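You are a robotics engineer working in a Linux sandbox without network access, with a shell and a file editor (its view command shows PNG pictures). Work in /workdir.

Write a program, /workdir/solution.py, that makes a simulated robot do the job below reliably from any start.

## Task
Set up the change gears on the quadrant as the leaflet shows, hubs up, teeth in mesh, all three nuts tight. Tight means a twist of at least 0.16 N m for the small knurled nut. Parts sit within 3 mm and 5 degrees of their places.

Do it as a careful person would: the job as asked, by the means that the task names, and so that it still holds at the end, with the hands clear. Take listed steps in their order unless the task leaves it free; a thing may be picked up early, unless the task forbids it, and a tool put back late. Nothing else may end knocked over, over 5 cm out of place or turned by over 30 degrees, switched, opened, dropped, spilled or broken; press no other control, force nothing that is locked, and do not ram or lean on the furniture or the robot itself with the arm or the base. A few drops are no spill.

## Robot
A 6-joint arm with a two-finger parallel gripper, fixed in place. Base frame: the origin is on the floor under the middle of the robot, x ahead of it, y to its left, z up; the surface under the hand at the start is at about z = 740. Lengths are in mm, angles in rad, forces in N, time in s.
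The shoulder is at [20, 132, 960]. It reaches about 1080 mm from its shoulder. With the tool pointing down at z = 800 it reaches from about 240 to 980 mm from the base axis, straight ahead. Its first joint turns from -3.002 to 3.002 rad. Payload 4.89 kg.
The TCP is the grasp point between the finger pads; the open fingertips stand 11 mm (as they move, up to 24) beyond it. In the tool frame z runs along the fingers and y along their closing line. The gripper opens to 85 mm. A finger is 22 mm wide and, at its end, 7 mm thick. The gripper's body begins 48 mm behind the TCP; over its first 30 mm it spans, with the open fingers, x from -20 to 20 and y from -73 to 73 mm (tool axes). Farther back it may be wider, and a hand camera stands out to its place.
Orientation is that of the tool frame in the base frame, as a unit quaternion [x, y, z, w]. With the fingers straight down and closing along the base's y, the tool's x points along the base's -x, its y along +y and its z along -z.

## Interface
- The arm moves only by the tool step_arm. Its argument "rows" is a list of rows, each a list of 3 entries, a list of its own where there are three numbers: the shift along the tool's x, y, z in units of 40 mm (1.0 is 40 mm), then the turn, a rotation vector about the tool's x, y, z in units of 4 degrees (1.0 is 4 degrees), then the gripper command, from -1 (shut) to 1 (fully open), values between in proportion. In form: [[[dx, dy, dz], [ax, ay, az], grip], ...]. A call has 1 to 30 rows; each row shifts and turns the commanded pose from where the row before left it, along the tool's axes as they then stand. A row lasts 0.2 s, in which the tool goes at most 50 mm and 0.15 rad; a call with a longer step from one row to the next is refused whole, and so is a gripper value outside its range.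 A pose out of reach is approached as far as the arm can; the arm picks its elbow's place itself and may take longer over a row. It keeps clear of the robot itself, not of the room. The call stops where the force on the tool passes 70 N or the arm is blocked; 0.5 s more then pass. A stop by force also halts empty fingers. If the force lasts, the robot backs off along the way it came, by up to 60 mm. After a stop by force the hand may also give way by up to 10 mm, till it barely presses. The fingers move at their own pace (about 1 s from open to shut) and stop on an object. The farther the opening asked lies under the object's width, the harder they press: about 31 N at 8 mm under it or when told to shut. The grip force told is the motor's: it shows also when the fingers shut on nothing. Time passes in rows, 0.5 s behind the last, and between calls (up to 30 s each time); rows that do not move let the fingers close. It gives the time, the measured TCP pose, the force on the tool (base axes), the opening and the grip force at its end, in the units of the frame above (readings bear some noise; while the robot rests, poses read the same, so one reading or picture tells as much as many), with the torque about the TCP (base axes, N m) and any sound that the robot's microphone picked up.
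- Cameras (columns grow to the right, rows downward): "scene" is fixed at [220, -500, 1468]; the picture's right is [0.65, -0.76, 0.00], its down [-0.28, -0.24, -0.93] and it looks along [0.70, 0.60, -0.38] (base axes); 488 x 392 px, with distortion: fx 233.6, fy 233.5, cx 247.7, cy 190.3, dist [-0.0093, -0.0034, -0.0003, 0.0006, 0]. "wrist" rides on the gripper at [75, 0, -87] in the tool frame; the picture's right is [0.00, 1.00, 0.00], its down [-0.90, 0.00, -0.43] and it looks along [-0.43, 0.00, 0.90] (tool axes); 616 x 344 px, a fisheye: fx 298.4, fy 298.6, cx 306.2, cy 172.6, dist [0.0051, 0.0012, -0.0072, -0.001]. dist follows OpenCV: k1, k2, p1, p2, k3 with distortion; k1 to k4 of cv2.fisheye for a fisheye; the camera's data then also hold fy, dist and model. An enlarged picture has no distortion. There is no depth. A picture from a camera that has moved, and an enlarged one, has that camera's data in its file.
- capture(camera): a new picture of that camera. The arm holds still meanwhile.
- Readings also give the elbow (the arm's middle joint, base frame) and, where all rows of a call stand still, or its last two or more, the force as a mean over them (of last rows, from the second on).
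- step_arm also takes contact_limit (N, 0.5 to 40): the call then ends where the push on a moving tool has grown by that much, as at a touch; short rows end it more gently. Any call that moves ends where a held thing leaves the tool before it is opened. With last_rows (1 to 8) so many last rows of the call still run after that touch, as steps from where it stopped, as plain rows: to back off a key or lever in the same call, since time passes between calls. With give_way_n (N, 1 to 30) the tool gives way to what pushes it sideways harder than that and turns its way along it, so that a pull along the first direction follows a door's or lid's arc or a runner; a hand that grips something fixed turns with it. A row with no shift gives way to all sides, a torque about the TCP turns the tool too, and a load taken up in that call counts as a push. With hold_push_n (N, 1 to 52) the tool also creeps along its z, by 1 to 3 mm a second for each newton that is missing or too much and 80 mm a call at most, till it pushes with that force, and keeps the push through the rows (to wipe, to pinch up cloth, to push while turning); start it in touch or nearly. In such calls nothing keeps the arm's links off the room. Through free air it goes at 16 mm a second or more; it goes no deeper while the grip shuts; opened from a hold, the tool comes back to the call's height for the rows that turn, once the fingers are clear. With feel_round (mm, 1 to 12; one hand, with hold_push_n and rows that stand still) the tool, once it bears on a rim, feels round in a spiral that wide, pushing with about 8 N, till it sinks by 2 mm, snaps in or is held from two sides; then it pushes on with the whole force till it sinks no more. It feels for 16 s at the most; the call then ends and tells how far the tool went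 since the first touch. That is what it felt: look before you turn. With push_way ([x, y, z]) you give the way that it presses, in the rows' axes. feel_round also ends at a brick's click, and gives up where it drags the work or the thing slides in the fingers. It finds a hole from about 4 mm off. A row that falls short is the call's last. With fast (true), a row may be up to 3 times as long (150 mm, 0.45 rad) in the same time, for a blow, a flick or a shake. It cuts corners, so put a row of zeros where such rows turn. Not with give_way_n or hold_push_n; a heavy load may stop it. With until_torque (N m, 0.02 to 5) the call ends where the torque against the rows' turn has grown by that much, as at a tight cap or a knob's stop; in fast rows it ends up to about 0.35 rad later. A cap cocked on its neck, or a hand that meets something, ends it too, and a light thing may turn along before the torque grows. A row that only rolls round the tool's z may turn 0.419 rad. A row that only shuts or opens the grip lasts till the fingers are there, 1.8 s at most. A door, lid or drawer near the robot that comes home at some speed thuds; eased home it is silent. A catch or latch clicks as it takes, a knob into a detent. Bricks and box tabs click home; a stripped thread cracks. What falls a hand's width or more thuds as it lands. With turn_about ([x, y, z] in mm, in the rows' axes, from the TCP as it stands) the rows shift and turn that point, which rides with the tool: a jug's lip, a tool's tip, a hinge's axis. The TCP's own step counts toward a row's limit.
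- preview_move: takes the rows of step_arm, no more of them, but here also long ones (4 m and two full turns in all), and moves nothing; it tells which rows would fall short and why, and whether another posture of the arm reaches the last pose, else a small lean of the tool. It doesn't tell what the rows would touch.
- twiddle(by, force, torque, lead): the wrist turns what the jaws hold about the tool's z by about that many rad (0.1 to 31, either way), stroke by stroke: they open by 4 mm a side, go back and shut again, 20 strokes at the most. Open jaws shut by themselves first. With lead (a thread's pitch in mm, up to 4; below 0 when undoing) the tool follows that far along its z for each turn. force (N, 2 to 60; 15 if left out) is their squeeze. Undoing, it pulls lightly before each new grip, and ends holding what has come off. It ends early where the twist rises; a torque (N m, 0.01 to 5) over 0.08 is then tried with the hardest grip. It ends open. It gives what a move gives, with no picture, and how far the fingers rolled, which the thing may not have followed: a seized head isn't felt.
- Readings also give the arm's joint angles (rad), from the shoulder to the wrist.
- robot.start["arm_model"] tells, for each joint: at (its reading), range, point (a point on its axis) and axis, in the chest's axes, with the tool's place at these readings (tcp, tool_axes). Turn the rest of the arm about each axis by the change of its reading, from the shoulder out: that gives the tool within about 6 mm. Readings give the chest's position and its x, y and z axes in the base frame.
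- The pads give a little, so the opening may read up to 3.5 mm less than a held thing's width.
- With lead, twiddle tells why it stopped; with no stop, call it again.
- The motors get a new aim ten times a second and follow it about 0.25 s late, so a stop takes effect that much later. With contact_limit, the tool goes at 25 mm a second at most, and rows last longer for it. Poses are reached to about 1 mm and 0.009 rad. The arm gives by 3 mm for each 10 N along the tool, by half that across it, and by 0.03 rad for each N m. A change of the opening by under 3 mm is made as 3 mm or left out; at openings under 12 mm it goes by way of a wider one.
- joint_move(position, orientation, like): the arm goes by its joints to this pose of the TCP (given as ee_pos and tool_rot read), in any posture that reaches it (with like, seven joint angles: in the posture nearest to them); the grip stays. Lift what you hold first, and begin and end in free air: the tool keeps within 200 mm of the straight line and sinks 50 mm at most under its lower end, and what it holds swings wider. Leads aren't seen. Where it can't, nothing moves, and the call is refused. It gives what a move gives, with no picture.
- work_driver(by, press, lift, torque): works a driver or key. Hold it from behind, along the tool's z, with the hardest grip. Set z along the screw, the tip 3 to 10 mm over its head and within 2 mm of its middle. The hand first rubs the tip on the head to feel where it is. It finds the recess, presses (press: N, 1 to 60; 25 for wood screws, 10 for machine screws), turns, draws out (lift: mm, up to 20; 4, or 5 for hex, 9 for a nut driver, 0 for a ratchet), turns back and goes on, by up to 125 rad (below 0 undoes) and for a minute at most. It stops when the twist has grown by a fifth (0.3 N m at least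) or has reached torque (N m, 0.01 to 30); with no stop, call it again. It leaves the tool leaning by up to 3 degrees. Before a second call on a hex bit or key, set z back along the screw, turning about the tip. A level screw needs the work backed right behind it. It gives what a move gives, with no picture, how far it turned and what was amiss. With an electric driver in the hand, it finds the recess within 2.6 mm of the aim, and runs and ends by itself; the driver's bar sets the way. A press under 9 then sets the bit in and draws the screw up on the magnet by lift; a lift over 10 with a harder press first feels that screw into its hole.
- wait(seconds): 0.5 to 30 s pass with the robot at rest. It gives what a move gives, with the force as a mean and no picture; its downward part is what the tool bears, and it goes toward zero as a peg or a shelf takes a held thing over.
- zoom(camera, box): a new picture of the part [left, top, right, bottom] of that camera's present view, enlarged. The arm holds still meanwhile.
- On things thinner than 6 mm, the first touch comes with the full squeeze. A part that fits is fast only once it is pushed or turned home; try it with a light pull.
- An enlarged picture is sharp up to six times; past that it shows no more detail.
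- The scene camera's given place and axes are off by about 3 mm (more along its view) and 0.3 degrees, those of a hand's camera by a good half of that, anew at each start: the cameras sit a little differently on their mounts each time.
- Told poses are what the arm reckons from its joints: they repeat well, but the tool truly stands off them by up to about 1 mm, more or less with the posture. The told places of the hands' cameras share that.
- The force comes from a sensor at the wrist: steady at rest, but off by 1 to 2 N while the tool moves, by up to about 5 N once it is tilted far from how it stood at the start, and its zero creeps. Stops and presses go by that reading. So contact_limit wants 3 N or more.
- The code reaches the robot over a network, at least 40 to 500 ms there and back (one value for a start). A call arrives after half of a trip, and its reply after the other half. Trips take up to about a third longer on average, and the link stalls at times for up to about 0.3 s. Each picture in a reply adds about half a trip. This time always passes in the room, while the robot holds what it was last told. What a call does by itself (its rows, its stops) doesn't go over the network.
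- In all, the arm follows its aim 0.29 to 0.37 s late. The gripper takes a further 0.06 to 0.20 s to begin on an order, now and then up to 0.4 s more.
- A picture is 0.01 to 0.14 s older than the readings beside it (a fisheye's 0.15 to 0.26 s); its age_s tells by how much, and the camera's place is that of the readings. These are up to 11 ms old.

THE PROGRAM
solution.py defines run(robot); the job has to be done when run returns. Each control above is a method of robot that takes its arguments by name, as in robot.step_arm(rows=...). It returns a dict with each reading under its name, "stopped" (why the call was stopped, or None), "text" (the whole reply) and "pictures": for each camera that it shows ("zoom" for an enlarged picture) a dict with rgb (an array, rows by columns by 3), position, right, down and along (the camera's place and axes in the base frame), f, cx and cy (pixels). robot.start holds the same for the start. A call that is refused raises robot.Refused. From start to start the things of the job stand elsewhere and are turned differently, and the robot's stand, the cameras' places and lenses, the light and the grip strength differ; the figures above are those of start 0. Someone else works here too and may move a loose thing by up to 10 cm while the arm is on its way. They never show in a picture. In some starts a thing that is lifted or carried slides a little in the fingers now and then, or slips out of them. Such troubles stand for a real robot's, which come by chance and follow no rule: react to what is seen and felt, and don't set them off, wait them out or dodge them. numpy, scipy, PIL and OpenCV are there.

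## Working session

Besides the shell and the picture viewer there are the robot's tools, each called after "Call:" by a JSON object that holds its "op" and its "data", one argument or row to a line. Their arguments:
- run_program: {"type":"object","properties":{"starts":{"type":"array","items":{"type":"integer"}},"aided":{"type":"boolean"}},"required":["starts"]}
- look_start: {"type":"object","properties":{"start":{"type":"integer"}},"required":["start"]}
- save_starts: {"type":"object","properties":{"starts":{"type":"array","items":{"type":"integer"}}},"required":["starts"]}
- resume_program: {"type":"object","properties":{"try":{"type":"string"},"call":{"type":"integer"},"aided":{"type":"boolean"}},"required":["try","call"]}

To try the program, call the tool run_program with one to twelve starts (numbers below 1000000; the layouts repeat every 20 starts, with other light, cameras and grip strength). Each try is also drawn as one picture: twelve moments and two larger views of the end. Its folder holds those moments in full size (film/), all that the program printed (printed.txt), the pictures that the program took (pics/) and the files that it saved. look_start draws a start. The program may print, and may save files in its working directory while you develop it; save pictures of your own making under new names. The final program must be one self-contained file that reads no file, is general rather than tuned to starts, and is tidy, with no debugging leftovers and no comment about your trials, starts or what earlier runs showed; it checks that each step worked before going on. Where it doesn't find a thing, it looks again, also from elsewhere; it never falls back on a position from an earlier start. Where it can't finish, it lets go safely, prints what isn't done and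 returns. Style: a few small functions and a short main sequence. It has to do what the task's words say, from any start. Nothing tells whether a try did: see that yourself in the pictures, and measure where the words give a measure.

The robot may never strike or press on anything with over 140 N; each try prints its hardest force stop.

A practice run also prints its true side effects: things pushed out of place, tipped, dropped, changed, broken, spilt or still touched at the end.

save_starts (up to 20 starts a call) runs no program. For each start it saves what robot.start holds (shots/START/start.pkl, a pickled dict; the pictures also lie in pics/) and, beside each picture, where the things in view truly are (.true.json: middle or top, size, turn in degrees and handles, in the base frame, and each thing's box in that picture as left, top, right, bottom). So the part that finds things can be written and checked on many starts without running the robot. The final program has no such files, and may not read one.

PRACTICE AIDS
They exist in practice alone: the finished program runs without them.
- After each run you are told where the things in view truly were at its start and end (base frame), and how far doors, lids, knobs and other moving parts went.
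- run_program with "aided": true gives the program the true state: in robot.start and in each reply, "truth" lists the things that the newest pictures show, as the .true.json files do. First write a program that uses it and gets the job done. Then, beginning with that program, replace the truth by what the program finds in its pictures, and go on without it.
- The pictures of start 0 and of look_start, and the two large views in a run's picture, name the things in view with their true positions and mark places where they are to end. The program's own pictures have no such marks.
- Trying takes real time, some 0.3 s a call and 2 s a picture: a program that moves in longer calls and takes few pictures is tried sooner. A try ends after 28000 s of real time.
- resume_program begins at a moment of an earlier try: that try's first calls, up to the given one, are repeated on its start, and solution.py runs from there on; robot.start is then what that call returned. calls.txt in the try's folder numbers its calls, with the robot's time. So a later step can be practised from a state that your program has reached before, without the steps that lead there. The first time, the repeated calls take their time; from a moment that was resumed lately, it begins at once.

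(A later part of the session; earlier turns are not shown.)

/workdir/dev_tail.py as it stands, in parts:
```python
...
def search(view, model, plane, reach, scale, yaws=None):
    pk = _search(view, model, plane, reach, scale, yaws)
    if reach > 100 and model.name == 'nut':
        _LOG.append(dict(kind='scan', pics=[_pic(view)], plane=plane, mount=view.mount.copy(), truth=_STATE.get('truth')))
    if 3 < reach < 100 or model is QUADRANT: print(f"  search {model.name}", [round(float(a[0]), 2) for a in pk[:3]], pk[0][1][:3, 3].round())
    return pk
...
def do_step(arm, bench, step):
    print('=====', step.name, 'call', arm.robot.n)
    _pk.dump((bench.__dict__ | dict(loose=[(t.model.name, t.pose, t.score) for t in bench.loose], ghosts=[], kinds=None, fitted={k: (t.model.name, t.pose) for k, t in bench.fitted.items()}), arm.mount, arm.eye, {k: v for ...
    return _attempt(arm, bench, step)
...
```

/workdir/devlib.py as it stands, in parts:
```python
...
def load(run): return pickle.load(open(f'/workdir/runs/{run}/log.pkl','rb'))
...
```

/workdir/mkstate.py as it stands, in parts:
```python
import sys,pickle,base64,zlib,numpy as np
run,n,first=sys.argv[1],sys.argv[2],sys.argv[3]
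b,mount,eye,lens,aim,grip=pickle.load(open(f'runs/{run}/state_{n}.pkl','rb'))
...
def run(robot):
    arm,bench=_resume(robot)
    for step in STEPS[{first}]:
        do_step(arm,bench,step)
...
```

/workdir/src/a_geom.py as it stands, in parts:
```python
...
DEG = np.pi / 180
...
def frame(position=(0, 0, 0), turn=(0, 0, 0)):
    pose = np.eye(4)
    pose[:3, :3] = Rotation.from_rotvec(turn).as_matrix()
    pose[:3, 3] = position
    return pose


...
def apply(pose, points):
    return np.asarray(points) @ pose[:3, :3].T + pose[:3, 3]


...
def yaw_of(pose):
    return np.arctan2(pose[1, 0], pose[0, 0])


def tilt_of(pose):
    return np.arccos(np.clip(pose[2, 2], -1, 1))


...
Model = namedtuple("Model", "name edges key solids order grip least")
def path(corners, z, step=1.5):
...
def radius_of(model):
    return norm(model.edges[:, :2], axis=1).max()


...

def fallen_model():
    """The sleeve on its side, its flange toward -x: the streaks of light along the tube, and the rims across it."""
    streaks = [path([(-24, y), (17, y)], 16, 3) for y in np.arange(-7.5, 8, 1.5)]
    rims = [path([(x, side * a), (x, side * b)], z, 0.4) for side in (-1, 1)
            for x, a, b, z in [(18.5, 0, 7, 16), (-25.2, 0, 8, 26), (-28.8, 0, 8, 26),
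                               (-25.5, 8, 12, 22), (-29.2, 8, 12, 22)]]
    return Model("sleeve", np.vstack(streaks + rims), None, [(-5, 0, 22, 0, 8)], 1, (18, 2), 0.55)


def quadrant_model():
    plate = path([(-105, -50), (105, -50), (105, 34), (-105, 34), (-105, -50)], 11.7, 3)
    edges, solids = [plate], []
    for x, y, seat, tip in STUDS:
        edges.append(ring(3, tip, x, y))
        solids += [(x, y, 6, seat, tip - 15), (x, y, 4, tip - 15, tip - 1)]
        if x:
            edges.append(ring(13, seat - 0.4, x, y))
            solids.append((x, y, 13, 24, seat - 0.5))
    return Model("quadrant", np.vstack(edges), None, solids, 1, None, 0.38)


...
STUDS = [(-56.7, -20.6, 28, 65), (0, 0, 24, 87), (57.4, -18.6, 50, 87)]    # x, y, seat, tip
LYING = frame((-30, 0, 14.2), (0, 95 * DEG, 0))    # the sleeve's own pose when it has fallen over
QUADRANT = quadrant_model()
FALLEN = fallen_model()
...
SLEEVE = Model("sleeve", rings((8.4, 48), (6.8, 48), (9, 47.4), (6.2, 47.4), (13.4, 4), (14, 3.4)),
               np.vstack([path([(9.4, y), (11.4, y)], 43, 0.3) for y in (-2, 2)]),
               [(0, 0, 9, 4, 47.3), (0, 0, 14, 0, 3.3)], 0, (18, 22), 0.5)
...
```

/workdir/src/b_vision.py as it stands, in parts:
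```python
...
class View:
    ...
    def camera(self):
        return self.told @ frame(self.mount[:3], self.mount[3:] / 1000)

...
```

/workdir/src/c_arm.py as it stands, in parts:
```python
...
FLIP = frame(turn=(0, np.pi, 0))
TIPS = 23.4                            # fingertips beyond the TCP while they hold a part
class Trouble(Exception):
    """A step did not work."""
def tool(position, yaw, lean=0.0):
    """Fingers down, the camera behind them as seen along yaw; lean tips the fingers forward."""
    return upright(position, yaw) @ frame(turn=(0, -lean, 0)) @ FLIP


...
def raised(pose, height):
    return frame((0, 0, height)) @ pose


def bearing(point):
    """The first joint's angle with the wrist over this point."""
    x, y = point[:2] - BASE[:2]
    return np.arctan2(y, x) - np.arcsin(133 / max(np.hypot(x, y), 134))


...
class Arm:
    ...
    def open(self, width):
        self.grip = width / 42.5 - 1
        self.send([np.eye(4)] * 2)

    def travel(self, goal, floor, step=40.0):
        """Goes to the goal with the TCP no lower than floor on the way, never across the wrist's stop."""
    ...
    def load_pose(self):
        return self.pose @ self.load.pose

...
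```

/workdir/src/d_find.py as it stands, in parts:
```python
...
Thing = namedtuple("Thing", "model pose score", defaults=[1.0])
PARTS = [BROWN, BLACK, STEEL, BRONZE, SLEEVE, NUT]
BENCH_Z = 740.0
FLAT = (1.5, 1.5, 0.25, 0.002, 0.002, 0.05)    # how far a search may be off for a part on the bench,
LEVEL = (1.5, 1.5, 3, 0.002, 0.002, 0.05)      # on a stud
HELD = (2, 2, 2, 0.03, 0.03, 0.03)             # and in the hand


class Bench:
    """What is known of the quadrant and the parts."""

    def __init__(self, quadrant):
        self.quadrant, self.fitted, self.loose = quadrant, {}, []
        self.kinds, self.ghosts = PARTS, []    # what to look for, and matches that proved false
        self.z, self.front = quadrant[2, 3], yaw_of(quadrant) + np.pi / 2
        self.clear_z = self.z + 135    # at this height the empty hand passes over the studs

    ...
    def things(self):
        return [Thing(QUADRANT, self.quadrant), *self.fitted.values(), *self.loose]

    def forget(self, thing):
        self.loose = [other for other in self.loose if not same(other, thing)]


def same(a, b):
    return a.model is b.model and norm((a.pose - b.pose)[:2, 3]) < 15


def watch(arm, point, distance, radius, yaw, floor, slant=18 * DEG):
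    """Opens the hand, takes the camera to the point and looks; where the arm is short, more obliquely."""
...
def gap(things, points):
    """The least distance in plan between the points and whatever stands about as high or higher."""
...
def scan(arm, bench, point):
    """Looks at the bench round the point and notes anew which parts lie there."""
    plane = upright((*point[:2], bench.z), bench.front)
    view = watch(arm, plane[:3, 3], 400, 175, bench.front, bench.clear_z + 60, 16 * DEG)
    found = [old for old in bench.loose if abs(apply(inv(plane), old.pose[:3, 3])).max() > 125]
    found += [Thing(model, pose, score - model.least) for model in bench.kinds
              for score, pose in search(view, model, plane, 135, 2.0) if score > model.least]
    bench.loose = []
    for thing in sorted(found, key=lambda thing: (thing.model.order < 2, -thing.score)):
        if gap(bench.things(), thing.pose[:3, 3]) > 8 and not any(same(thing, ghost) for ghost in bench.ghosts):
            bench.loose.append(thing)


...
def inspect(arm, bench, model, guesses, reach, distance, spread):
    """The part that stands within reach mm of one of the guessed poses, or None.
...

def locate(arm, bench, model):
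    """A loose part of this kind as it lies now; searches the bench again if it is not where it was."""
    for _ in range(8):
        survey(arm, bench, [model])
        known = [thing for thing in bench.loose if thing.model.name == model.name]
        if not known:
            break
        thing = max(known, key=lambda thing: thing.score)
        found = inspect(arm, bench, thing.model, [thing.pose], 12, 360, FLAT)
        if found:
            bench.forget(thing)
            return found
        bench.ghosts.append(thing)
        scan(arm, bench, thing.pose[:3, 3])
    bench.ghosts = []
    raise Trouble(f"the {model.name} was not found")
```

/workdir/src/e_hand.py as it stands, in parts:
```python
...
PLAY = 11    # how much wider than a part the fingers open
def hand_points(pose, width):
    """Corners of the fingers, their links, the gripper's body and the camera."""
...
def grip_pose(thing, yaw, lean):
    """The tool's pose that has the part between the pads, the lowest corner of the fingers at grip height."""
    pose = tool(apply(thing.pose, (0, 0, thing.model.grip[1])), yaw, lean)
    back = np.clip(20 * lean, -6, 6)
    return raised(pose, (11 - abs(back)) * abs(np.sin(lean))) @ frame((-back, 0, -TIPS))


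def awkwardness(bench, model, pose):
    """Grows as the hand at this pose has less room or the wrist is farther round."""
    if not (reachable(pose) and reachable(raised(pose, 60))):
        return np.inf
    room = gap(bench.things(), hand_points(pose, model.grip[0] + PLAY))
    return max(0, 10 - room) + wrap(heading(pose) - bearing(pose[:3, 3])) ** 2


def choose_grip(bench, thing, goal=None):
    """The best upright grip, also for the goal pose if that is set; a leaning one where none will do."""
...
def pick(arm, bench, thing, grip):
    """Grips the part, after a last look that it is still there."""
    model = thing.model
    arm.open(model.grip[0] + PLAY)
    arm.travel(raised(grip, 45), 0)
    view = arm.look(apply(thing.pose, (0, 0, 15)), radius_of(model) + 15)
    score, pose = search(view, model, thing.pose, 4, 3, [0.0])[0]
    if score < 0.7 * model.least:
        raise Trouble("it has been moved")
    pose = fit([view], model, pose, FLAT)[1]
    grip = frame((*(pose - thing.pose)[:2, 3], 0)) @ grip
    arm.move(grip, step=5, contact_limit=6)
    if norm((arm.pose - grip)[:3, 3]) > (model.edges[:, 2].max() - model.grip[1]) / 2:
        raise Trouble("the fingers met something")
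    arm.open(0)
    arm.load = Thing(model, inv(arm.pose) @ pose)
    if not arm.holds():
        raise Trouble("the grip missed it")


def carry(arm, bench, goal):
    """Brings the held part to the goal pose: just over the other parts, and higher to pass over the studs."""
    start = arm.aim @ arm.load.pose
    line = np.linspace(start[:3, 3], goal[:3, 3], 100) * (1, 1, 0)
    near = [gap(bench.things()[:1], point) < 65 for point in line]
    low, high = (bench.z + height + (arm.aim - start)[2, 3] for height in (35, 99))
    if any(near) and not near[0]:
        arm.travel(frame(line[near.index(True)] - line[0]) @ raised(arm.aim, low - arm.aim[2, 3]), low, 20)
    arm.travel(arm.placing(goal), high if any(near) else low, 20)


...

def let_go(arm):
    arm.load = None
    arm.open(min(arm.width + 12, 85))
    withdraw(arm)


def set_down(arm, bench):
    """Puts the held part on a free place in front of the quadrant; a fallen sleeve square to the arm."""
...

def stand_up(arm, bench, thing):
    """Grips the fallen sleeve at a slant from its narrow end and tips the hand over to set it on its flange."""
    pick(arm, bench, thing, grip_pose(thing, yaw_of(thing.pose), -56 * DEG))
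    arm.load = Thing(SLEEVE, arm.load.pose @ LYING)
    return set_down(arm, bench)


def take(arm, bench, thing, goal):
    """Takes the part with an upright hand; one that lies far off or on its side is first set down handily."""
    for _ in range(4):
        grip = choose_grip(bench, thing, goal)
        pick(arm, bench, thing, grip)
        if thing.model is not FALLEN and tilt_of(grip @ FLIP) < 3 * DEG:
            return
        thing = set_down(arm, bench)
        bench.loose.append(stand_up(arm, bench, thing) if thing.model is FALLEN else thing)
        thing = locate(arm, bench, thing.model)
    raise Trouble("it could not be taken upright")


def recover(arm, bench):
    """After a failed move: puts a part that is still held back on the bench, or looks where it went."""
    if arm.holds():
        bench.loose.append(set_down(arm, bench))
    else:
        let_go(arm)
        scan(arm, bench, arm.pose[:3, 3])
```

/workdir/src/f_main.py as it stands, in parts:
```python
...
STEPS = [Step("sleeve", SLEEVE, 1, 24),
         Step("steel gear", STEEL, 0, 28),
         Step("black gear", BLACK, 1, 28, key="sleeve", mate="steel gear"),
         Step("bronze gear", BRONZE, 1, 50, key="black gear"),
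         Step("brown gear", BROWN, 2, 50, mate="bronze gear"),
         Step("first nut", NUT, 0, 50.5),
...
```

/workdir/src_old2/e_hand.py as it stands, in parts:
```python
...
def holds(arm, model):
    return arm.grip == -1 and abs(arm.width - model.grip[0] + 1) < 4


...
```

```bash
cd /workdir; python3 - <<'E'
def sub(f,a,b):
    s=open(f).read(); assert s.count(a)==1,(f,a,s.count(a)); open(f,'w').write(s.replace(a,b))
g='src/a_geom.py'
s=open(g).read(); a=s.index('def fallen_model'); b=s.index('def quadrant_model')
s=s[:a]+'''def fallen_model():
    """The sleeve on its side: streaks of light between its two ends, and as a key its flange, toward -x."""
    streaks = [path([(-21, y), (21, y)], 16, 3) for y in np.arange(-7.5, 8, 1.5)]
    ends = [path([(x, -7), (x, 7)], 16, 0.4) for x in (-24, 24)]
    flange = [path([(x, 10.5 * side), (x, 13.5 * side)], 18, 1) for x in np.arange(-26, -17, 0.8) for side in (-1, 1)]
    return Model("sleeve", np.vstack(streaks + ends), np.vstack(flange), [(0, 0, 22, 0, 8)], 2, (18, 2), 0.45)


'''+s[b:]
open(g,'w').write(s)
sub(g,'LYING = frame((-30, 0, 14.2)','LYING = frame((-24, 0, 14.2)')
d='src/d_find.py'
sub(d,'''FLAT = (1.5, 1.5, 0.25, 0.002, 0.002, 0.05)    # how far a search may be off for a part on the bench,
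LEVEL = (1.5, 1.5, 3, 0.002, 0.002, 0.05)      # on a stud
HELD = (2, 2, 2, 0.03, 0.03, 0.03)             # and in the hand
''','''FLAT = (1.5, 1.5, 0.25, 0.002, 0.002, 0.05)    # how far a search may be off for a part on the bench,
LEVEL = (1.5, 1.5, 3, 0.002, 0.002, 0.05)      # on a stud,
ASKEW = (2, 2, 3, 0.06, 0.06, 0.05)            # lying anyhow
HELD = (2, 2, 2, 0.03, 0.03, 0.03)             # and in the hand
TILTS = [11 * DEG * k * np.array([np.cos(a), np.sin(a), 0])
         for k in range(4) for a in np.linspace(0, 2 * np.pi, 6 * k or 1, False)]
''')
sub(d,'''        self.quadrant, self.fitted, self.loose = quadrant, {}, []
''','''        self.quadrant, self.fitted, self.loose, self.dropped = quadrant, {}, [], None
''')
sub(d,'key=lambda thing: (thing.model.order < 2, -thing.score))','key=lambda thing: (thing.model.order < 3, -thing.score))')
sub(d,'''def locate(arm, bench, model):
    """A loose part of this kind as it lies now; searches the bench again if it is not where it was."""
''','''def rummage(arm, bench, dropped):
    """A dropped part that lies near where it left the hand, also askew or on top of something; else None."""
    model, middle = dropped.model, np.r_[dropped.pose[:2, 3], bench.z]
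    view = watch(arm, middle, 355, 150, bench.front, bench.clear_z, 0)
    planes = [frame(middle, tilt) @ frame((0, 0, height))
              for tilt in TILTS for height in np.arange(-100 * norm(tilt), 56 + 100 * norm(tilt), 14)]
    peaks = sorted((peak for plane in planes for peak in search(view, model, plane, 100, 1.5)), key=lambda p: -p[0])
    poses = [pose for score, pose in peaks if score > model.least and -8 < pose[2, 3] - bench.z < 75]
    for _ in range(3):
        if poses:
            pose, ray = poses[0], (poses[0] - view.camera())[:3, 3] / 355
            guesses = [frame(ray * depth) @ pose @ frame(turn=tilt / 2)
                       for depth in range(-18, 19, 3) for tilt in TILTS[:7]]
            thing = inspect(arm, bench, model, guesses, 3, 300, ASKEW)
            if thing and not any(same(thing, other) for other in bench.fitted.values()):
                return thing
            poses = [other for other in poses if norm((other - pose)[:2, 3]) > 25]
    return None


def locate(arm, bench, model):
    """A loose part of this kind as it lies now; searches the bench again if it is not where it was."""
    if bench.dropped and bench.dropped.model is model is not SLEEVE:
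        found = rummage(arm, bench, bench.dropped)
        if found:
            bench.forget(found)
            return found
''')
e='src/e_hand.py'
sub(e,'''    pose = tool(apply(thing.pose, (0, 0, thing.model.grip[1])), yaw, lean)
    back = np.clip(20 * lean, -6, 6)
    return raised(pose, (11 - abs(back)) * abs(np.sin(lean))) @ frame((-back, 0, -TIPS))
''','''    back = np.clip(20 * lean, -6, 6)
    height = thing.model.grip[1] + (11 - abs(back)) * abs(np.sin(lean))
    return thing.pose @ tool((0, 0, height), yaw - yaw_of(thing.pose), lean) @ frame((-back, 0, -TIPS))
''')
sub(e,'''    room = gap(bench.things(), hand_points(pose, model.grip[0] + PLAY))
''','''    points = hand_points(pose, model.grip[0] + PLAY)
    room = min(gap(bench.things(), points), 10 * (points[:, 2].min() - bench.z))
''')
sub(e,'arm.travel(raised(grip, 45), 0)','arm.travel(frame(45 * thing.pose[:3, 2]) @ grip, 0)')
sub(e,'''        raise Trouble("the grip missed it")
''','''        raise Trouble("the grip missed it")
    bench.dropped = None
''')
sub(e,'''    low, high = (bench.z + height + (arm.aim - start)[2, 3] for height in (35, 99))
''','''    lowest = start[2, 3] - radius_of(arm.load.model) * np.sin(tilt_of(start))
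    low, high = (arm.aim[2, 3] + max(35, bench.z + height - lowest) for height in (35, 99))
''')
sub(e,'''    pick(arm, bench, thing, grip_pose(thing, yaw_of(thing.pose), -56 * DEG))
''','''    pick(arm, bench, thing, frame(6 * thing.pose[:3, 0]) @ grip_pose(thing, yaw_of(thing.pose), -56 * DEG))
''')
s=open(e).read(); a=s.index('def take('); 
s=s[:a]+'''def take(arm, bench, thing, goal):
    """Takes the part with an upright hand; one that lies far off, askew or on its side is first set down handily."""
    for go in range(5):
        square = abs(np.cos(yaw_of(thing.pose) - bearing(thing.pose[:3, 3]))) < 0.4
        if thing.model is FALLEN and go > 0 and square:
            grip_fallen(arm, bench, thing)
        else:
            pick(arm, bench, thing, choose_grip(bench, thing, goal))
            if thing.model is not FALLEN and tilt_of(arm.aim @ FLIP) < 3 * DEG:
                return
        set_down(arm, bench)
        thing = locate(arm, bench, thing.model)
    raise Trouble("it could not be taken upright")


def recover(arm, bench):
    """After a failed move: puts a part that is still held back on the bench, or looks where it went."""
    if arm.holds():
        set_down(arm, bench)
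        return
    if arm.load:
        bench.dropped = Thing(arm.load.model, arm.load_pose())
    let_go(arm)
    scan(arm, bench, arm.pose[:3, 3])
'''
open(e,'w').write(s)
sub(e,'''    let_go(arm)
    return Thing(model, spot)
''','''    let_go(arm)
    bench.loose.append(Thing(model, spot))
''')
sub(e,'''def stand_up(arm, bench, thing):
    """Grips the fallen sleeve at a slant from its narrow end and tips the hand over to set it on its flange."""''','''def grip_fallen(arm, bench, thing):
    """Grips the fallen sleeve at a slant from its narrow end, so that it can be set down on its flange."""''')
sub(e,'''@ LYING)
    return set_down(arm, bench)
''','''@ LYING)
''')
s=open('mkstate.py').read()
s=s.replace("    for step in STEPS[{first}]:","""    names={{m.name:m for m in PARTS}}
    if '{dropped}': bench.dropped=Thing(names['{dropped}'],arm.pose); arm.load=None
    for step in [STEPS[k] for k in {first}]:""").replace("run,n,first=sys.argv[1],sys.argv[2],sys.argv[3]","run,n,first,dropped=sys.argv[1:5]")
open('mkstate.py','w').write(s)
s=open('dev_tail.py').read()
s=s.replace("kinds=None,","kinds=None, dropped=None,").replace("if 3 < reach < 100 or","if 3 < reach < 100 and reach != 5 or")
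open('dev_tail.py','w').write(s)
E
python3 mkstate.py 016_start110 201 "[3]" "bronze gear"; ./build.sh state.py dev_tail.py
```

```text
1025 solution.py
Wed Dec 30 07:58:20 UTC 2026
```

Call:
{"op": "resume_program", "data": {
  "try": "016_start110",
  "call": 201
}}

```text
start 110: the program ran to its end; ended at 681 s after 95 calls; force stops 0; side effects: none; picture: runs/020_start110/film.png
truly, at the start (base frame, mm): keyed sleeve middle [554.0, -297.0, 764.0], turned 30.0 degrees; bright steel gear middle [782.0, -413.0, 751.0], turned -107.0 degrees; black keyed gear middle [727.0, -513.0, 751.0], turned 75.0 degrees; bronze keyed gear middle [905.0, -309.0, 751.0], turned 123.0 degrees; brown fibre gear middle [785.0, -157.0, 751.0], turned -104.0 degrees; small knurled nut middle [825.0, -352.0, 746.0], turned 9.0 degrees; small knurled nut middle [556.0, -465.0, 746.0], turned -177.0 degrees; small knurled nut middle [450.0, -643.0, 746.0], turned -96.0 degrees
truly, at the end (base frame, mm): keyed sleeve middle [672.0, -375.0, 788.0], turned -21.0 degrees; bright steel gear middle [697.0, -320.0, 779.0], turned -127.0 degrees; black keyed gear middle [672.0, -375.0, 779.0], turned -22.0 degrees; bronze keyed gear middle [672.0, -375.0, 801.0], turned -22.0 degrees; brown fibre gear middle [785.0, -157.0, 751.0], turned -104.0 degrees; small knurled nut middle [825.0, -352.0, 746.0], turned 9.0 degrees; small knurled nut middle [556.0, -465.0, 746.0], turned -177.0 degrees; small knurled nut middle [450.0, -643.0, 746.0], turned -96.0 degrees; leaflet middle [859.0, -648.0, 873.0], turned -137.0 degrees
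bronze gear: resumed @ 2
bronze gear: it did not go down its stud @ 58
DONE @ 95
cpu 73 @ 95
```

```bash
cd /workdir && ls && wc -l src/*.py && cat runs/020_start110/out.txt | tail -60
```

```text
__pycache__
base.py
build.sh
dev_drop.py
dev_drop2.py
dev_survey.py
dev_tail.py
devlib.py
drops.pkl
exp1.py
exp2.py
exp3.py
geo.py
mkstate.py
mont.py
pfit.py
pics
qfit.pkl
qfit.py
runs
shots
solution.py
src
src_old1
src_old2
start0
state.py
t1.py
t10.py
t2.py
t3.py
t4.py
t5.py
t6.py
t7.py
t8.py
t9.py
tri.py
v
  127 src/a_geom.py
  167 src/b_vision.py
  121 src/c_arm.py
  194 src/d_find.py
  156 src/e_hand.py
  162 src/f_main.py
  927 total
  fit#16 bronze gear 0.94 [ 584.81 -286.08  740.66] yaw -26.8 tilt 0.0 
  fit#17 bronze gear 0.95 [ 584.37 -287.12  740.67] yaw -26.7 tilt 0.0 
   key -26.7 2 1.54 0.27 []
  search bronze gear [0.68] [ 584. -286.  741.]
  fit#18 bronze gear 0.80 [ 584.32 -286.34  740.55] yaw -26.6 tilt 0.1 
 [43] t565.3 step_arm {'contact_limit': 6} p[584.3, -286.0, 775.3] F[-0.2, 0.0, 0.4] M[0.0, -0.01, -0.01] w41.0 g0.1 
 [44] t567.1 step_arm {} p[584.3, -286.0, 775.4] F[-0.5, 0.1, 0.5] M[-0.02, -0.05, -0.01] w29.6 g41.1 
 [45] t569.1 step_arm {} p[589.7, -292.5, 810.4] F[-0.3, -0.1, -1.8] M[0.04, -0.02, -0.02] w29.6 g40.8 
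 [46] t572.6 step_arm {} p[671.2, -374.2, 872.9] F[-0.5, -0.1, -1.3] M[0.04, -0.02, -0.02] w29.6 g40.5 
  fit#19 bronze gear 0.77 [ 671.45 -373.96  837.9 ] yaw 27.2 tilt 0.7 
   in hand [-0.36  0.09 35.  ] moved [0.04 0.33 0.15] [-0.24  0.48 -0.03]
 [48] t574.6 step_arm {'contact_limit': 8} p[671.1, -374.1, 864.0] F[-0.3, 0.2, -1.2] M[-0.02, -0.01, -0.01] w29.6 g40.3 
 [49] t576.0 step_arm {'contact_limit': 8} p[671.2, -374.2, 856.6] F[-0.1, -0.1, -1.1] M[0.04, 0.01, 0.01] w29.6 g41.2 
 [50] t577.2 step_arm {'contact_limit': 8} p[671.3, -374.2, 852.9] F[0.1, -0.1, -0.9] M[0.03, 0.04, 0.0] w29.6 g40.9 
 [51] t578.4 step_arm {'contact_limit': 8} p[671.4, -375.2, 850.0] F[-0.3, -0.2, -1.2] M[0.04, 0.0, 0.0] w29.6 g40.5 
 [52] t580.3 step_arm {'contact_limit': 8} p[671.3, -374.9, 846.0] F[0.0, 0.0, 0.2] M[0.05, 0.01, -0.01] w29.6 g41.0 stopped in row 6: TOUCH
 [53] t594.4 step_arm {'hold_push_n': 8, 'feel_round': 4} p[666.4, -373.3, 843.1] F[0.3, -0.4, 0.5] M[0.0, 0.02, -0.02] w29.6 g41.0 the tool went since the first touch: [-5.0, 1.8, -2.9] | stopped in row 3: it sank and bears again, or is held from two sides; the commanded pose is now the measured one
 [54] t595.7 step_arm {'contact_limit': 8} p[667.0, -373.5, 843.1] F[-0.4, 0.4, 4.9] M[-0.03, -0.07, -0.03] w29.6 g41.0 
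 [55] t596.9 step_arm {'contact_limit': 8} p[667.1, -373.6, 843.1] F[-2.2, 1.7, 11.5] M[0.04, -0.02, -0.02] w29.6 g41.5 
 [56] t606.1 step_arm {'hold_push_n': 8, 'feel_round': 4} p[667.4, -373.0, 843.1] F[0.0, 0.8, -0.4] M[0.08, -0.06, 0.0] w29.6 g40.7 the tool went since the first touch: [0.2, 0.8, 0.0] | stopped in row 3: it sank and bears again, or is held from two sides; the commanded pose is now the measured one
 [57] t607.3 step_arm {'contact_limit': 8} p[667.5, -373.8, 843.4] F[-3.0, 3.5, 6.1] M[0.08, 0.04, -0.02] w29.6 g40.9 
 [58] t608.5 step_arm {'contact_limit': 8} p[667.4, -373.7, 843.4] F[-3.9, 3.0, 12.1] M[0.06, 0.0, -0.02] w29.6 g41.3 
bronze gear: it did not go down its stud
 [59] t612.3 step_arm {} p[582.9, -286.6, 809.9] F[-0.3, -0.2, -1.1] M[0.04, -0.01, -0.01] w29.6 g40.7 
 [60] t616.6 step_arm {'contact_limit': 5} p[583.0, -286.7, 779.5] F[-0.1, -0.1, -0.2] M[0.07, -0.02, 0.01] w29.6 g40.7 stopped in row 18: TOUCH
 [63] t621.1 joint_move {} p[583.0, -285.8, 829.9] F[-0.2, 0.2, -0.5] M[0.02, -0.02, -0.04] w42.2 g0.0 
  search black gear [0.62] [ 671. -375.  768.]
  fit#20 black gear 0.62 [ 671.43 -375.06  769.76] yaw -1.8 tilt 0.0 
  fit#21 black gear 0.71 [ 671.42 -374.88  769.55] yaw -1.7 tilt 0.1 
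  fit#22 black gear 0.60 [ 671.41 -375.29  769.51] yaw -1.7 tilt 0.1 
   key -21.8 2 1.77 0.84 []
  search bronze gear [0.58] [ 585. -287.  740.]
  search bronze gear [0.64] [ 585. -288.  740.]
  fit#23 bronze gear 0.58 [ 584.78 -287.92  740.49] yaw 25.2 tilt 0.0 
  fit#24 bronze gear 0.93 [ 585.7  -286.58  740.53] yaw 25.0 tilt 0.0 
  fit#25 bronze gear 0.92 [ 584.77 -287.96  740.58] yaw 25.2 tilt 0.0 
   key 25.2 2 1.17 0.69 []
  search bronze gear [0.64] [ 585. -287.  740.]
  fit#26 bronze gear 0.77 [ 585.01 -287.25  740.43] yaw 24.9 tilt 0.1 
 [77] t648.5 step_arm {'contact_limit': 6} p[585.4, -286.9, 775.7] F[-0.3, -0.2, 0.4] M[0.06, -0.02, 0.0] w41.4 g0.1 
 [78] t650.3 step_arm {} p[585.3, -286.9, 775.8] F[-0.6, -0.1, 0.6] M[0.01, -0.02, 0.01] w30.0 g40.7 
 [79] t652.3 step_arm {} p[590.1, -292.2, 810.8] F[-0.5, 0.5, -1.5] M[-0.07, -0.06, -0.03] w30.0 g40.7 
 [80] t655.6 step_arm {} p[672.3, -374.5, 873.7] F[-0.4, 0.2, -1.3] M[-0.03, -0.02, -0.01] w30.0 g40.6 
  fit#27 bronze gear 0.77 [ 672.05 -374.29  838.15] yaw -21.7 tilt 0.8 
   in hand [ 0.29  0.11 35.55] moved [0.11 0.41 0.17] [0.14 0.61 0.01]
 [82] t657.7 step_arm {'contact_limit': 8} p[672.1, -374.1, 864.9] F[-0.7, 0.0, -1.1] M[0.02, -0.05, 0.01] w30.0 g40.9 
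 [83] t659.0 step_arm {'contact_limit': 8} p[671.6, -374.3, 858.2] F[-0.4, -0.1, -0.8] M[0.05, -0.02, 0.01] w30.0 g41.4 
 [84] t660.2 step_arm {'contact_limit': 8} p[671.8, -374.3, 854.8] F[-0.4, 0.0, -1.2] M[0.05, 0.0, 0.02] w30.0 g40.9 
 [85] t661.4 step_arm {'contact_limit': 8} p[671.7, -374.3, 851.7] F[-0.1, -0.1, -1.0] M[0.05, 0.03, 0.0] w30.0 g40.9 
 [86] t663.4 step_arm {'contact_limit': 8} p[671.8, -374.3, 840.6] F[-0.2, -0.3, -1.2] M[0.03, -0.01, 0.0] w30.0 g41.2 
 [87] t664.5 step_arm {'contact_limit': 8} p[671.9, -374.3, 837.9] F[-0.2, 0.0, -1.2] M[0.0, 0.03, 0.0] w30.0 g40.6 
 [88] t667.3 step_arm {'contact_limit': 8} p[672.0, -374.8, 825.9] F[0.1, 0.1, 0.6] M[0.04, 0.05, 0.01] w30.0 g40.6 stopped in row 9: TOUCH
 [91] t671.8 joint_move {} p[671.9, -374.7, 875.4] F[-0.3, -0.3, -0.5] M[0.07, -0.02, -0.04] w42.6 g0.1 
  search bronze gear [0.82] [ 672. -375.  793.]
  fit#28 bronze gear 0.78 [ 671.75 -375.06  792.79] yaw -3.5 tilt 0.1 
  fit#29 bronze gear 0.69 [ 671.76 -375.04  792.7 ] yaw -3.6 tilt 0.1 
  fit#30 bronze gear 0.86 [ 671.76 -375.07  792.88] yaw -3.5 tilt 0.1 
   key -21.5 2 1.94 0.54 []
DONE
cpu 73
```

```bash
cd /workdir && cat src/a_geom.py src/b_vision.py
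```

```text
"""Sets up the change gears on the quadrant: sleeve, four gears, three nuts.

Every thing is found by matching a model of its edges to wrist-camera pictures.
Poses are 4x4 matrices; a thing's origin is the middle of its underside.
"""
from collections import namedtuple
from contextlib import suppress

import cv2
import numpy as np
from numpy.linalg import inv, norm
from scipy.signal import fftconvolve
from scipy.spatial.transform import Rotation

DEG = np.pi / 180


# ---------------------------------------------------------------- geometry

def frame(position=(0, 0, 0), turn=(0, 0, 0)):
    pose = np.eye(4)
    pose[:3, :3] = Rotation.from_rotvec(turn).as_matrix()
    pose[:3, 3] = position
    return pose


def upright(position, yaw=0.0):
    return frame(position, (0, 0, yaw))


def apply(pose, points):
    return np.asarray(points) @ pose[:3, :3].T + pose[:3, 3]


def turn_of(pose):
    return Rotation.from_matrix(pose[:3, :3]).as_rotvec()


def yaw_of(pose):
    return np.arctan2(pose[1, 0], pose[0, 0])


def tilt_of(pose):
    return np.arccos(np.clip(pose[2, 2], -1, 1))


def wrap(angle, period=2 * np.pi):
    return (angle + period / 2) % period - period / 2


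# ---------------------------------------------------------------- models

# edges and key: rows of point and tangent; solids: upright cylinders (x, y, radius, bottom, top);
# order: how often the edges repeat in a turn (0: round); grip: width and height of the fingertips;
# least: the lowest score that counts as a match.
Model = namedtuple("Model", "name edges key solids order grip least")


def path(corners, z, step=1.5):
    rows = []
    corners = np.array([(*corner, z)[:3] for corner in corners], float)
    for a, b in zip(corners, corners[1:]):
        count = max(1, round(norm(b - a) / step))
        rows += [(*(a + (b - a) * (k + 0.5) / count), *(b - a) / norm(b - a)) for k in range(count)]
    return np.array(rows)


def ring(radius, z, x=0.0, y=0.0):
    a = np.linspace(0, 2 * np.pi, int(20 + 4 * radius), endpoint=False)
    return np.c_[x + radius * np.cos(a), y + radius * np.sin(a), z + 0 * a, -np.sin(a), np.cos(a), 0 * a]


def rings(*circles):
    return np.vstack([ring(*circle) for circle in circles])


def radius_of(model):
    return norm(model.edges[:, :2], axis=1).max()


def gear_model(name, teeth, keyed):
    pitch = 2 * np.pi / teeth
    flank = [(teeth + rise, half / (teeth + rise)) for rise, half in TOOTH]
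    tooth = [(r, -a) for r, a in flank] + flank[::-1] + [(flank[0][0], pitch - flank[0][1])]
    rim = [path([(r * np.cos(a + k * pitch), r * np.sin(a + k * pitch)) for r, a in tooth], FACE, 3)
           for k in range(teeth)]
    edges = np.vstack([*rim, rings((14.6, HUB), (9.8 if keyed else 6.8, HUB))])
    key = path([(9.7, -2.35), (12.1, -2.35), (12.1, 2.35), (9.7, 2.35)], HUB, 0.4) if keyed else None
    solids = [(0, 0, 15, FACE, HUB - 0.5), (0, 0, teeth + 2, 0, FACE - 0.5)]
    return Model(name, edges, key, solids, teeth, (30, FACE + 2), 0.14 + 5.5 / teeth)


def fallen_model():
    """The sleeve on its side: streaks of light between its two ends, and as a key its flange, toward -x."""
    streaks = [path([(-21, y), (21, y)], 16, 3) for y in np.arange(-7.5, 8, 1.5)]
    ends = [path([(x, -7), (x, 7)], 16, 0.4) for x in (-24, 24)]
    flange = [path([(x, 10.5 * side), (x, 13.5 * side)], 18, 1) for x in np.arange(-26, -17, 0.8) for side in (-1, 1)]
    return Model("sleeve", np.vstack(streaks + ends), np.vstack(flange), [(0, 0, 22, 0, 8)], 2, (18, 2), 0.45)


def quadrant_model():
    plate = path([(-105, -50), (105, -50), (105, 34), (-105, 34), (-105, -50)], 11.7, 3)
    edges, solids = [plate], []
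    for x, y, seat, tip in STUDS:
        edges.append(ring(3, tip, x, y))
        solids += [(x, y, 6, seat, tip - 15), (x, y, 4, tip - 15, tip - 1)]
        if x:
            edges.append(ring(13, seat - 0.4, x, y))
            solids.append((x, y, 13, 24, seat - 0.5))
    return Model("quadrant", np.vstack(edges), None, solids, 1, None, 0.38)


FACE, HUB = 10.0, 22.0
TOOTH = [(-2.6, 1.55), (-1.0, 1.5), (0.5, 1.15), (2.0, 0.47)]    # over the pitch circle, half width
STUDS = [(-56.7, -20.6, 28, 65), (0, 0, 24, 87), (57.4, -18.6, 50, 87)]    # x, y, seat, tip
LYING = frame((-24, 0, 14.2), (0, 95 * DEG, 0))    # the sleeve's own pose when it has fallen over
QUADRANT = quadrant_model()
FALLEN = fallen_model()
STEEL = gear_model("steel gear", 24, False)
BLACK = gear_model("black gear", 36, True)
BRONZE = gear_model("bronze gear", 20, True)
BROWN = gear_model("brown gear", 40, False)
SLEEVE = Model("sleeve", rings((8.4, 48), (6.8, 48), (9, 47.4), (6.2, 47.4), (13.4, 4), (14, 3.4)),
               np.vstack([path([(9.4, y), (11.4, y)], 43, 0.3) for y in (-2, 2)]),
               [(0, 0, 9, 4, 47.3), (0, 0, 14, 0, 3.3)], 0, (18, 22), 0.5)
NUT = Model("nut", rings((12.2, 12), (5.05, 12), (13.05, 11.1), (13.05, 0.9)), None,
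            [(0, 0, 13.05, 1, 11)], 0, (26, 2.5), 0.58)


# ---------------------------------------------------------------- vision

class View:
    """A wrist-camera picture. mount: how far the camera is off its told place (mm) and axes (mrad)."""

    def __init__(self, picture, told, mount):
        self.picture, self.told, self.mount = picture, told, mount
        self.image = cv2.GaussianBlur(np.log(np.float32(picture["rgb"]) + 12), (0, 0), 0.8)

    def camera(self):
        return self.told @ frame(self.mount[:3], self.mount[3:] / 1000)

    def pixels(self, pose, points):
        return project(self.picture, apply(inv(self.camera()) @ pose, points))

    def scale(self, pose):
        return self.picture["f"] / norm(self.told[:3, 3] - pose[:3, 3])

    def sample(self, pixels):
        return cv2.remap(self.image, np.float32(pixels), None, cv2.INTER_LINEAR, borderValue=[np.nan] * 3)


def project(lens, points):
    flat = points[..., :2] / np.maximum(points[..., 2:], 1e-3)
    if lens.get("model") == "fisheye":
        radius = norm(flat, axis=-1, keepdims=True) + 1e-9
        angle = np.arctan(radius)
        flat = flat / radius * angle * np.polyval([*lens["dist"][::-1], 1], angle ** 2)
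    return flat * [lens["f"], lens.get("fy", lens["f"])] + [lens["cx"], lens["cy"]]


def visible(edges, solids, eye):
    """The edge points that no solid hides from the eye."""
    points, rays = edges[:, :3], eye - edges[:, :3]
    seen = np.ones(len(edges), bool)
    for x, y, radius, bottom, top in solids:
        enter, leave = np.sort(np.clip(([[bottom], [top]] - points[:, 2]) / rays[:, 2], 0, 1), axis=0)
        start = points[:, :2] - (x, y)
        nearest = np.clip(-(start * rays[:, :2]).sum(1) / ((rays[:, :2] ** 2).sum(1) + 1e-9), enter, leave)
        seen &= (norm(start + nearest[:, None] * rays[:, :2], axis=1) > radius - 0.15) | (leave <= enter)
    return edges[seen]


def outline(model, eye):
    """The model's edges as seen from the eye, with the sides of its tall solids."""
    edges = [model.edges]
    for x, y, radius, bottom, top in model.solids:
        away = np.hypot(eye[0] - x, eye[1] - y)
        if top - bottom > 15 and away > 3 * radius:
            for side in (-1, 1):
                a = np.arctan2(eye[1] - y, eye[0] - x) + side * np.arccos(radius / away)
                foot = (x + radius * np.cos(a), y + radius * np.sin(a))
                edges.append(path([(*foot, bottom + 2), (*foot, top - 1)], 0))
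    return visible(np.vstack(edges), model.solids, eye)


def directions(image):
    """Edge direction at each pixel as a complex number of twice its angle and a length below 1."""
    field = ((cv2.Sobel(image, -1, 1, 0) + 1j * cv2.Sobel(image, -1, 0, 1)) ** 2).sum(2)
    field = np.nan_to_num(field)
    return field / (abs(field) + 6 * np.median(np.append(abs(field[field != 0]), 1)) + 1e-3)


def search(view, model, plane, reach, scale, yaws=None):
    """Slides the model over the plane, up to reach mm from its origin; gives peaks as (score, pose)."""
    margin = int(radius_of(model) * scale) + 2
    half = int(reach * scale) + margin
    grid = np.dstack(np.meshgrid(*[np.arange(-half, half + 1) / scale] * 2))
    fields = {z: directions(view.sample(view.pixels(plane, np.dstack([grid, np.full(grid.shape[:2], z)]))))
              for z in np.unique(model.edges[:, 2].round())}
    if yaws is None:
        yaws = np.linspace(-np.pi, np.pi, max(4, 36 // model.order), False) / model.order if model.order else [0.0]
    maps = []
    for yaw in yaws:
        turn = upright((0, 0, 0), yaw)
        edges = visible(model.edges, model.solids, inv(plane @ turn)[:3] @ view.camera()[:, 3])
        cells = np.round(margin - apply(turn, edges[:, :3])[:, 1::-1] * scale).astype(int)
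        weights = -((edges[:, 3] - 1j * edges[:, 4]) * np.exp(-1j * yaw)) ** 2 / len(edges)
        maps.append(0)
        for z, field in fields.items():
            kernel, level = np.zeros((2 * margin + 1,) * 2, np.complex64), edges[:, 2].round() == z
            np.add.at(kernel, tuple(cells[level].T), weights[level])
            maps[-1] += fftconvolve(field, kernel, "valid").real
    best, which = np.max(maps, 0), np.argmax(maps, 0)
    rows, cols = np.nonzero(best == cv2.dilate(best, np.ones((margin, margin), np.uint8)))
    peaks = sorted(zip(-best[rows, cols], rows, cols))[:6]
    return [(-score, plane @ upright((*grid[i + margin, j + margin], 0), yaws[which[i, j]]))
            for score, i, j in peaks]


def best_match(view, model, guesses, reach, scale):
    return max((search(view, model, guess, reach, scale)[0] for guess in guesses), key=lambda peak: peak[0])


def probe(view, pose, edges, window):
    """Looks across each edge point for the strongest edge within window mm.

    Gives the pixels found, the normals in mm per pixel, and which points found a clear edge.
    """
    pixels = view.pixels(pose, edges[:, :3])
    along = view.pixels(pose, edges[:, :3] + 0.1 * edges[:, 3:]) - pixels
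    across = along[:, ::-1] * (-1, 1) / (norm(along, axis=1, keepdims=True) + 1e-9)
    scale = view.scale(pose)
    steps = np.arange(-np.ceil(window * scale) - 2, np.ceil(window * scale) + 2.1, 0.5)
    profile = view.sample(pixels[:, None] + across[:, None] * steps[:, None])
    slope = np.nan_to_num(norm(profile[:, 4:] - profile[:, :-4], axis=2))
    peak = np.clip(slope.argmax(1), 1, slope.shape[1] - 2)
    before, top, after = (slope[np.arange(len(peak)), peak + k] for k in (-1, 0, 1))
    shift = steps[peak + 2] + np.clip(0.25 * (before - after) / (before - 2 * top + after - 1e-9), -0.5, 0.5)
    clear = (top > 0.06) & (top >= before) & (top >= after)
    return pixels + across * shift[:, None], across / scale, clear


def solve(residuals, state, spread, weights, noise):
    """One robust Gauss-Newton step; each unknown is expected within its spread of zero."""
    base = residuals(state * spread)
    slopes = np.array([residuals((state + 0.01 * step) * spread) - base for step in np.eye(len(state))]) * 100
    step = 0 * state
    for _ in range(10):
        weighted = slopes * weights / (noise ** 2 + (base + step @ slopes) ** 2)
        step = -np.linalg.solve(weighted @ slopes.T + np.eye(len(state)), weighted @ base + state)
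    return state + step


def fit(views, model, guess, spread, window=1.2, calibrate=False):
    """Refines a pose, and with calibrate the camera's mount; gives (share of edges found, pose).

    spread: how far the guess may be off, along and about its own axes (mm, rad).
    """
    mount, before = views[0].mount, views[0].mount.copy()
    spread = np.r_[spread, np.array([2, 2, 3, 4, 4, 4]) * calibrate]

    def posed(change):
        mount[:] = before + change[6:]
        return guess @ frame(change[:3], change[3:6])

    def residuals(change):
        pose = posed(change)
        return np.concatenate([((view.pixels(pose, edges[:, :3]) - pixels) * across).sum(1)
                               for view, edges, pixels, across, _ in found])

    state = np.zeros(12)
    for width in np.geomspace(window, 0.3, int(6 + window)):
        pose, found = posed(state * spread), []
        for view in views:
            edges = outline(model, inv(pose)[:3] @ view.camera()[:, 3])
            found.append((view, edges, *probe(view, pose, edges, width)))
        clear = np.concatenate([entry[-1] for entry in found])
        state = solve(residuals, state, spread, clear * 60 * len(views) / len(clear), width / 2)
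    return np.mean(clear & (abs(residuals(state * spread)) < 0.3)), posed(state * spread)


def key_scores(view, model, pose, turns):
    """How sharply the key's edges show if the part stands turned by each of these angles."""
    scores = []
    for turn in turns:
        turned = pose @ upright((0, 0, 0), turn)
        edges = visible(model.key, model.solids, inv(turned)[:3] @ view.camera()[:, 3])
        pixels = view.pixels(turned, edges[:, :3])
        along = view.pixels(turned, edges[:, :3] + 0.1 * edges[:, 3:]) - pixels
        across = along[:, ::-1] * (-1, 1) / (norm(along, axis=1, keepdims=True) + 1e-9)
        across *= 0.45 * view.scale(pose)
        sides = view.sample(np.stack([pixels - across, pixels + across])) if len(edges) else np.zeros((2, 1, 3))
        scores.append(np.nansum(np.tanh(norm(sides[1] - sides[0], axis=1) / 0.4)) / len(model.key))
    return np.array(scores)
```

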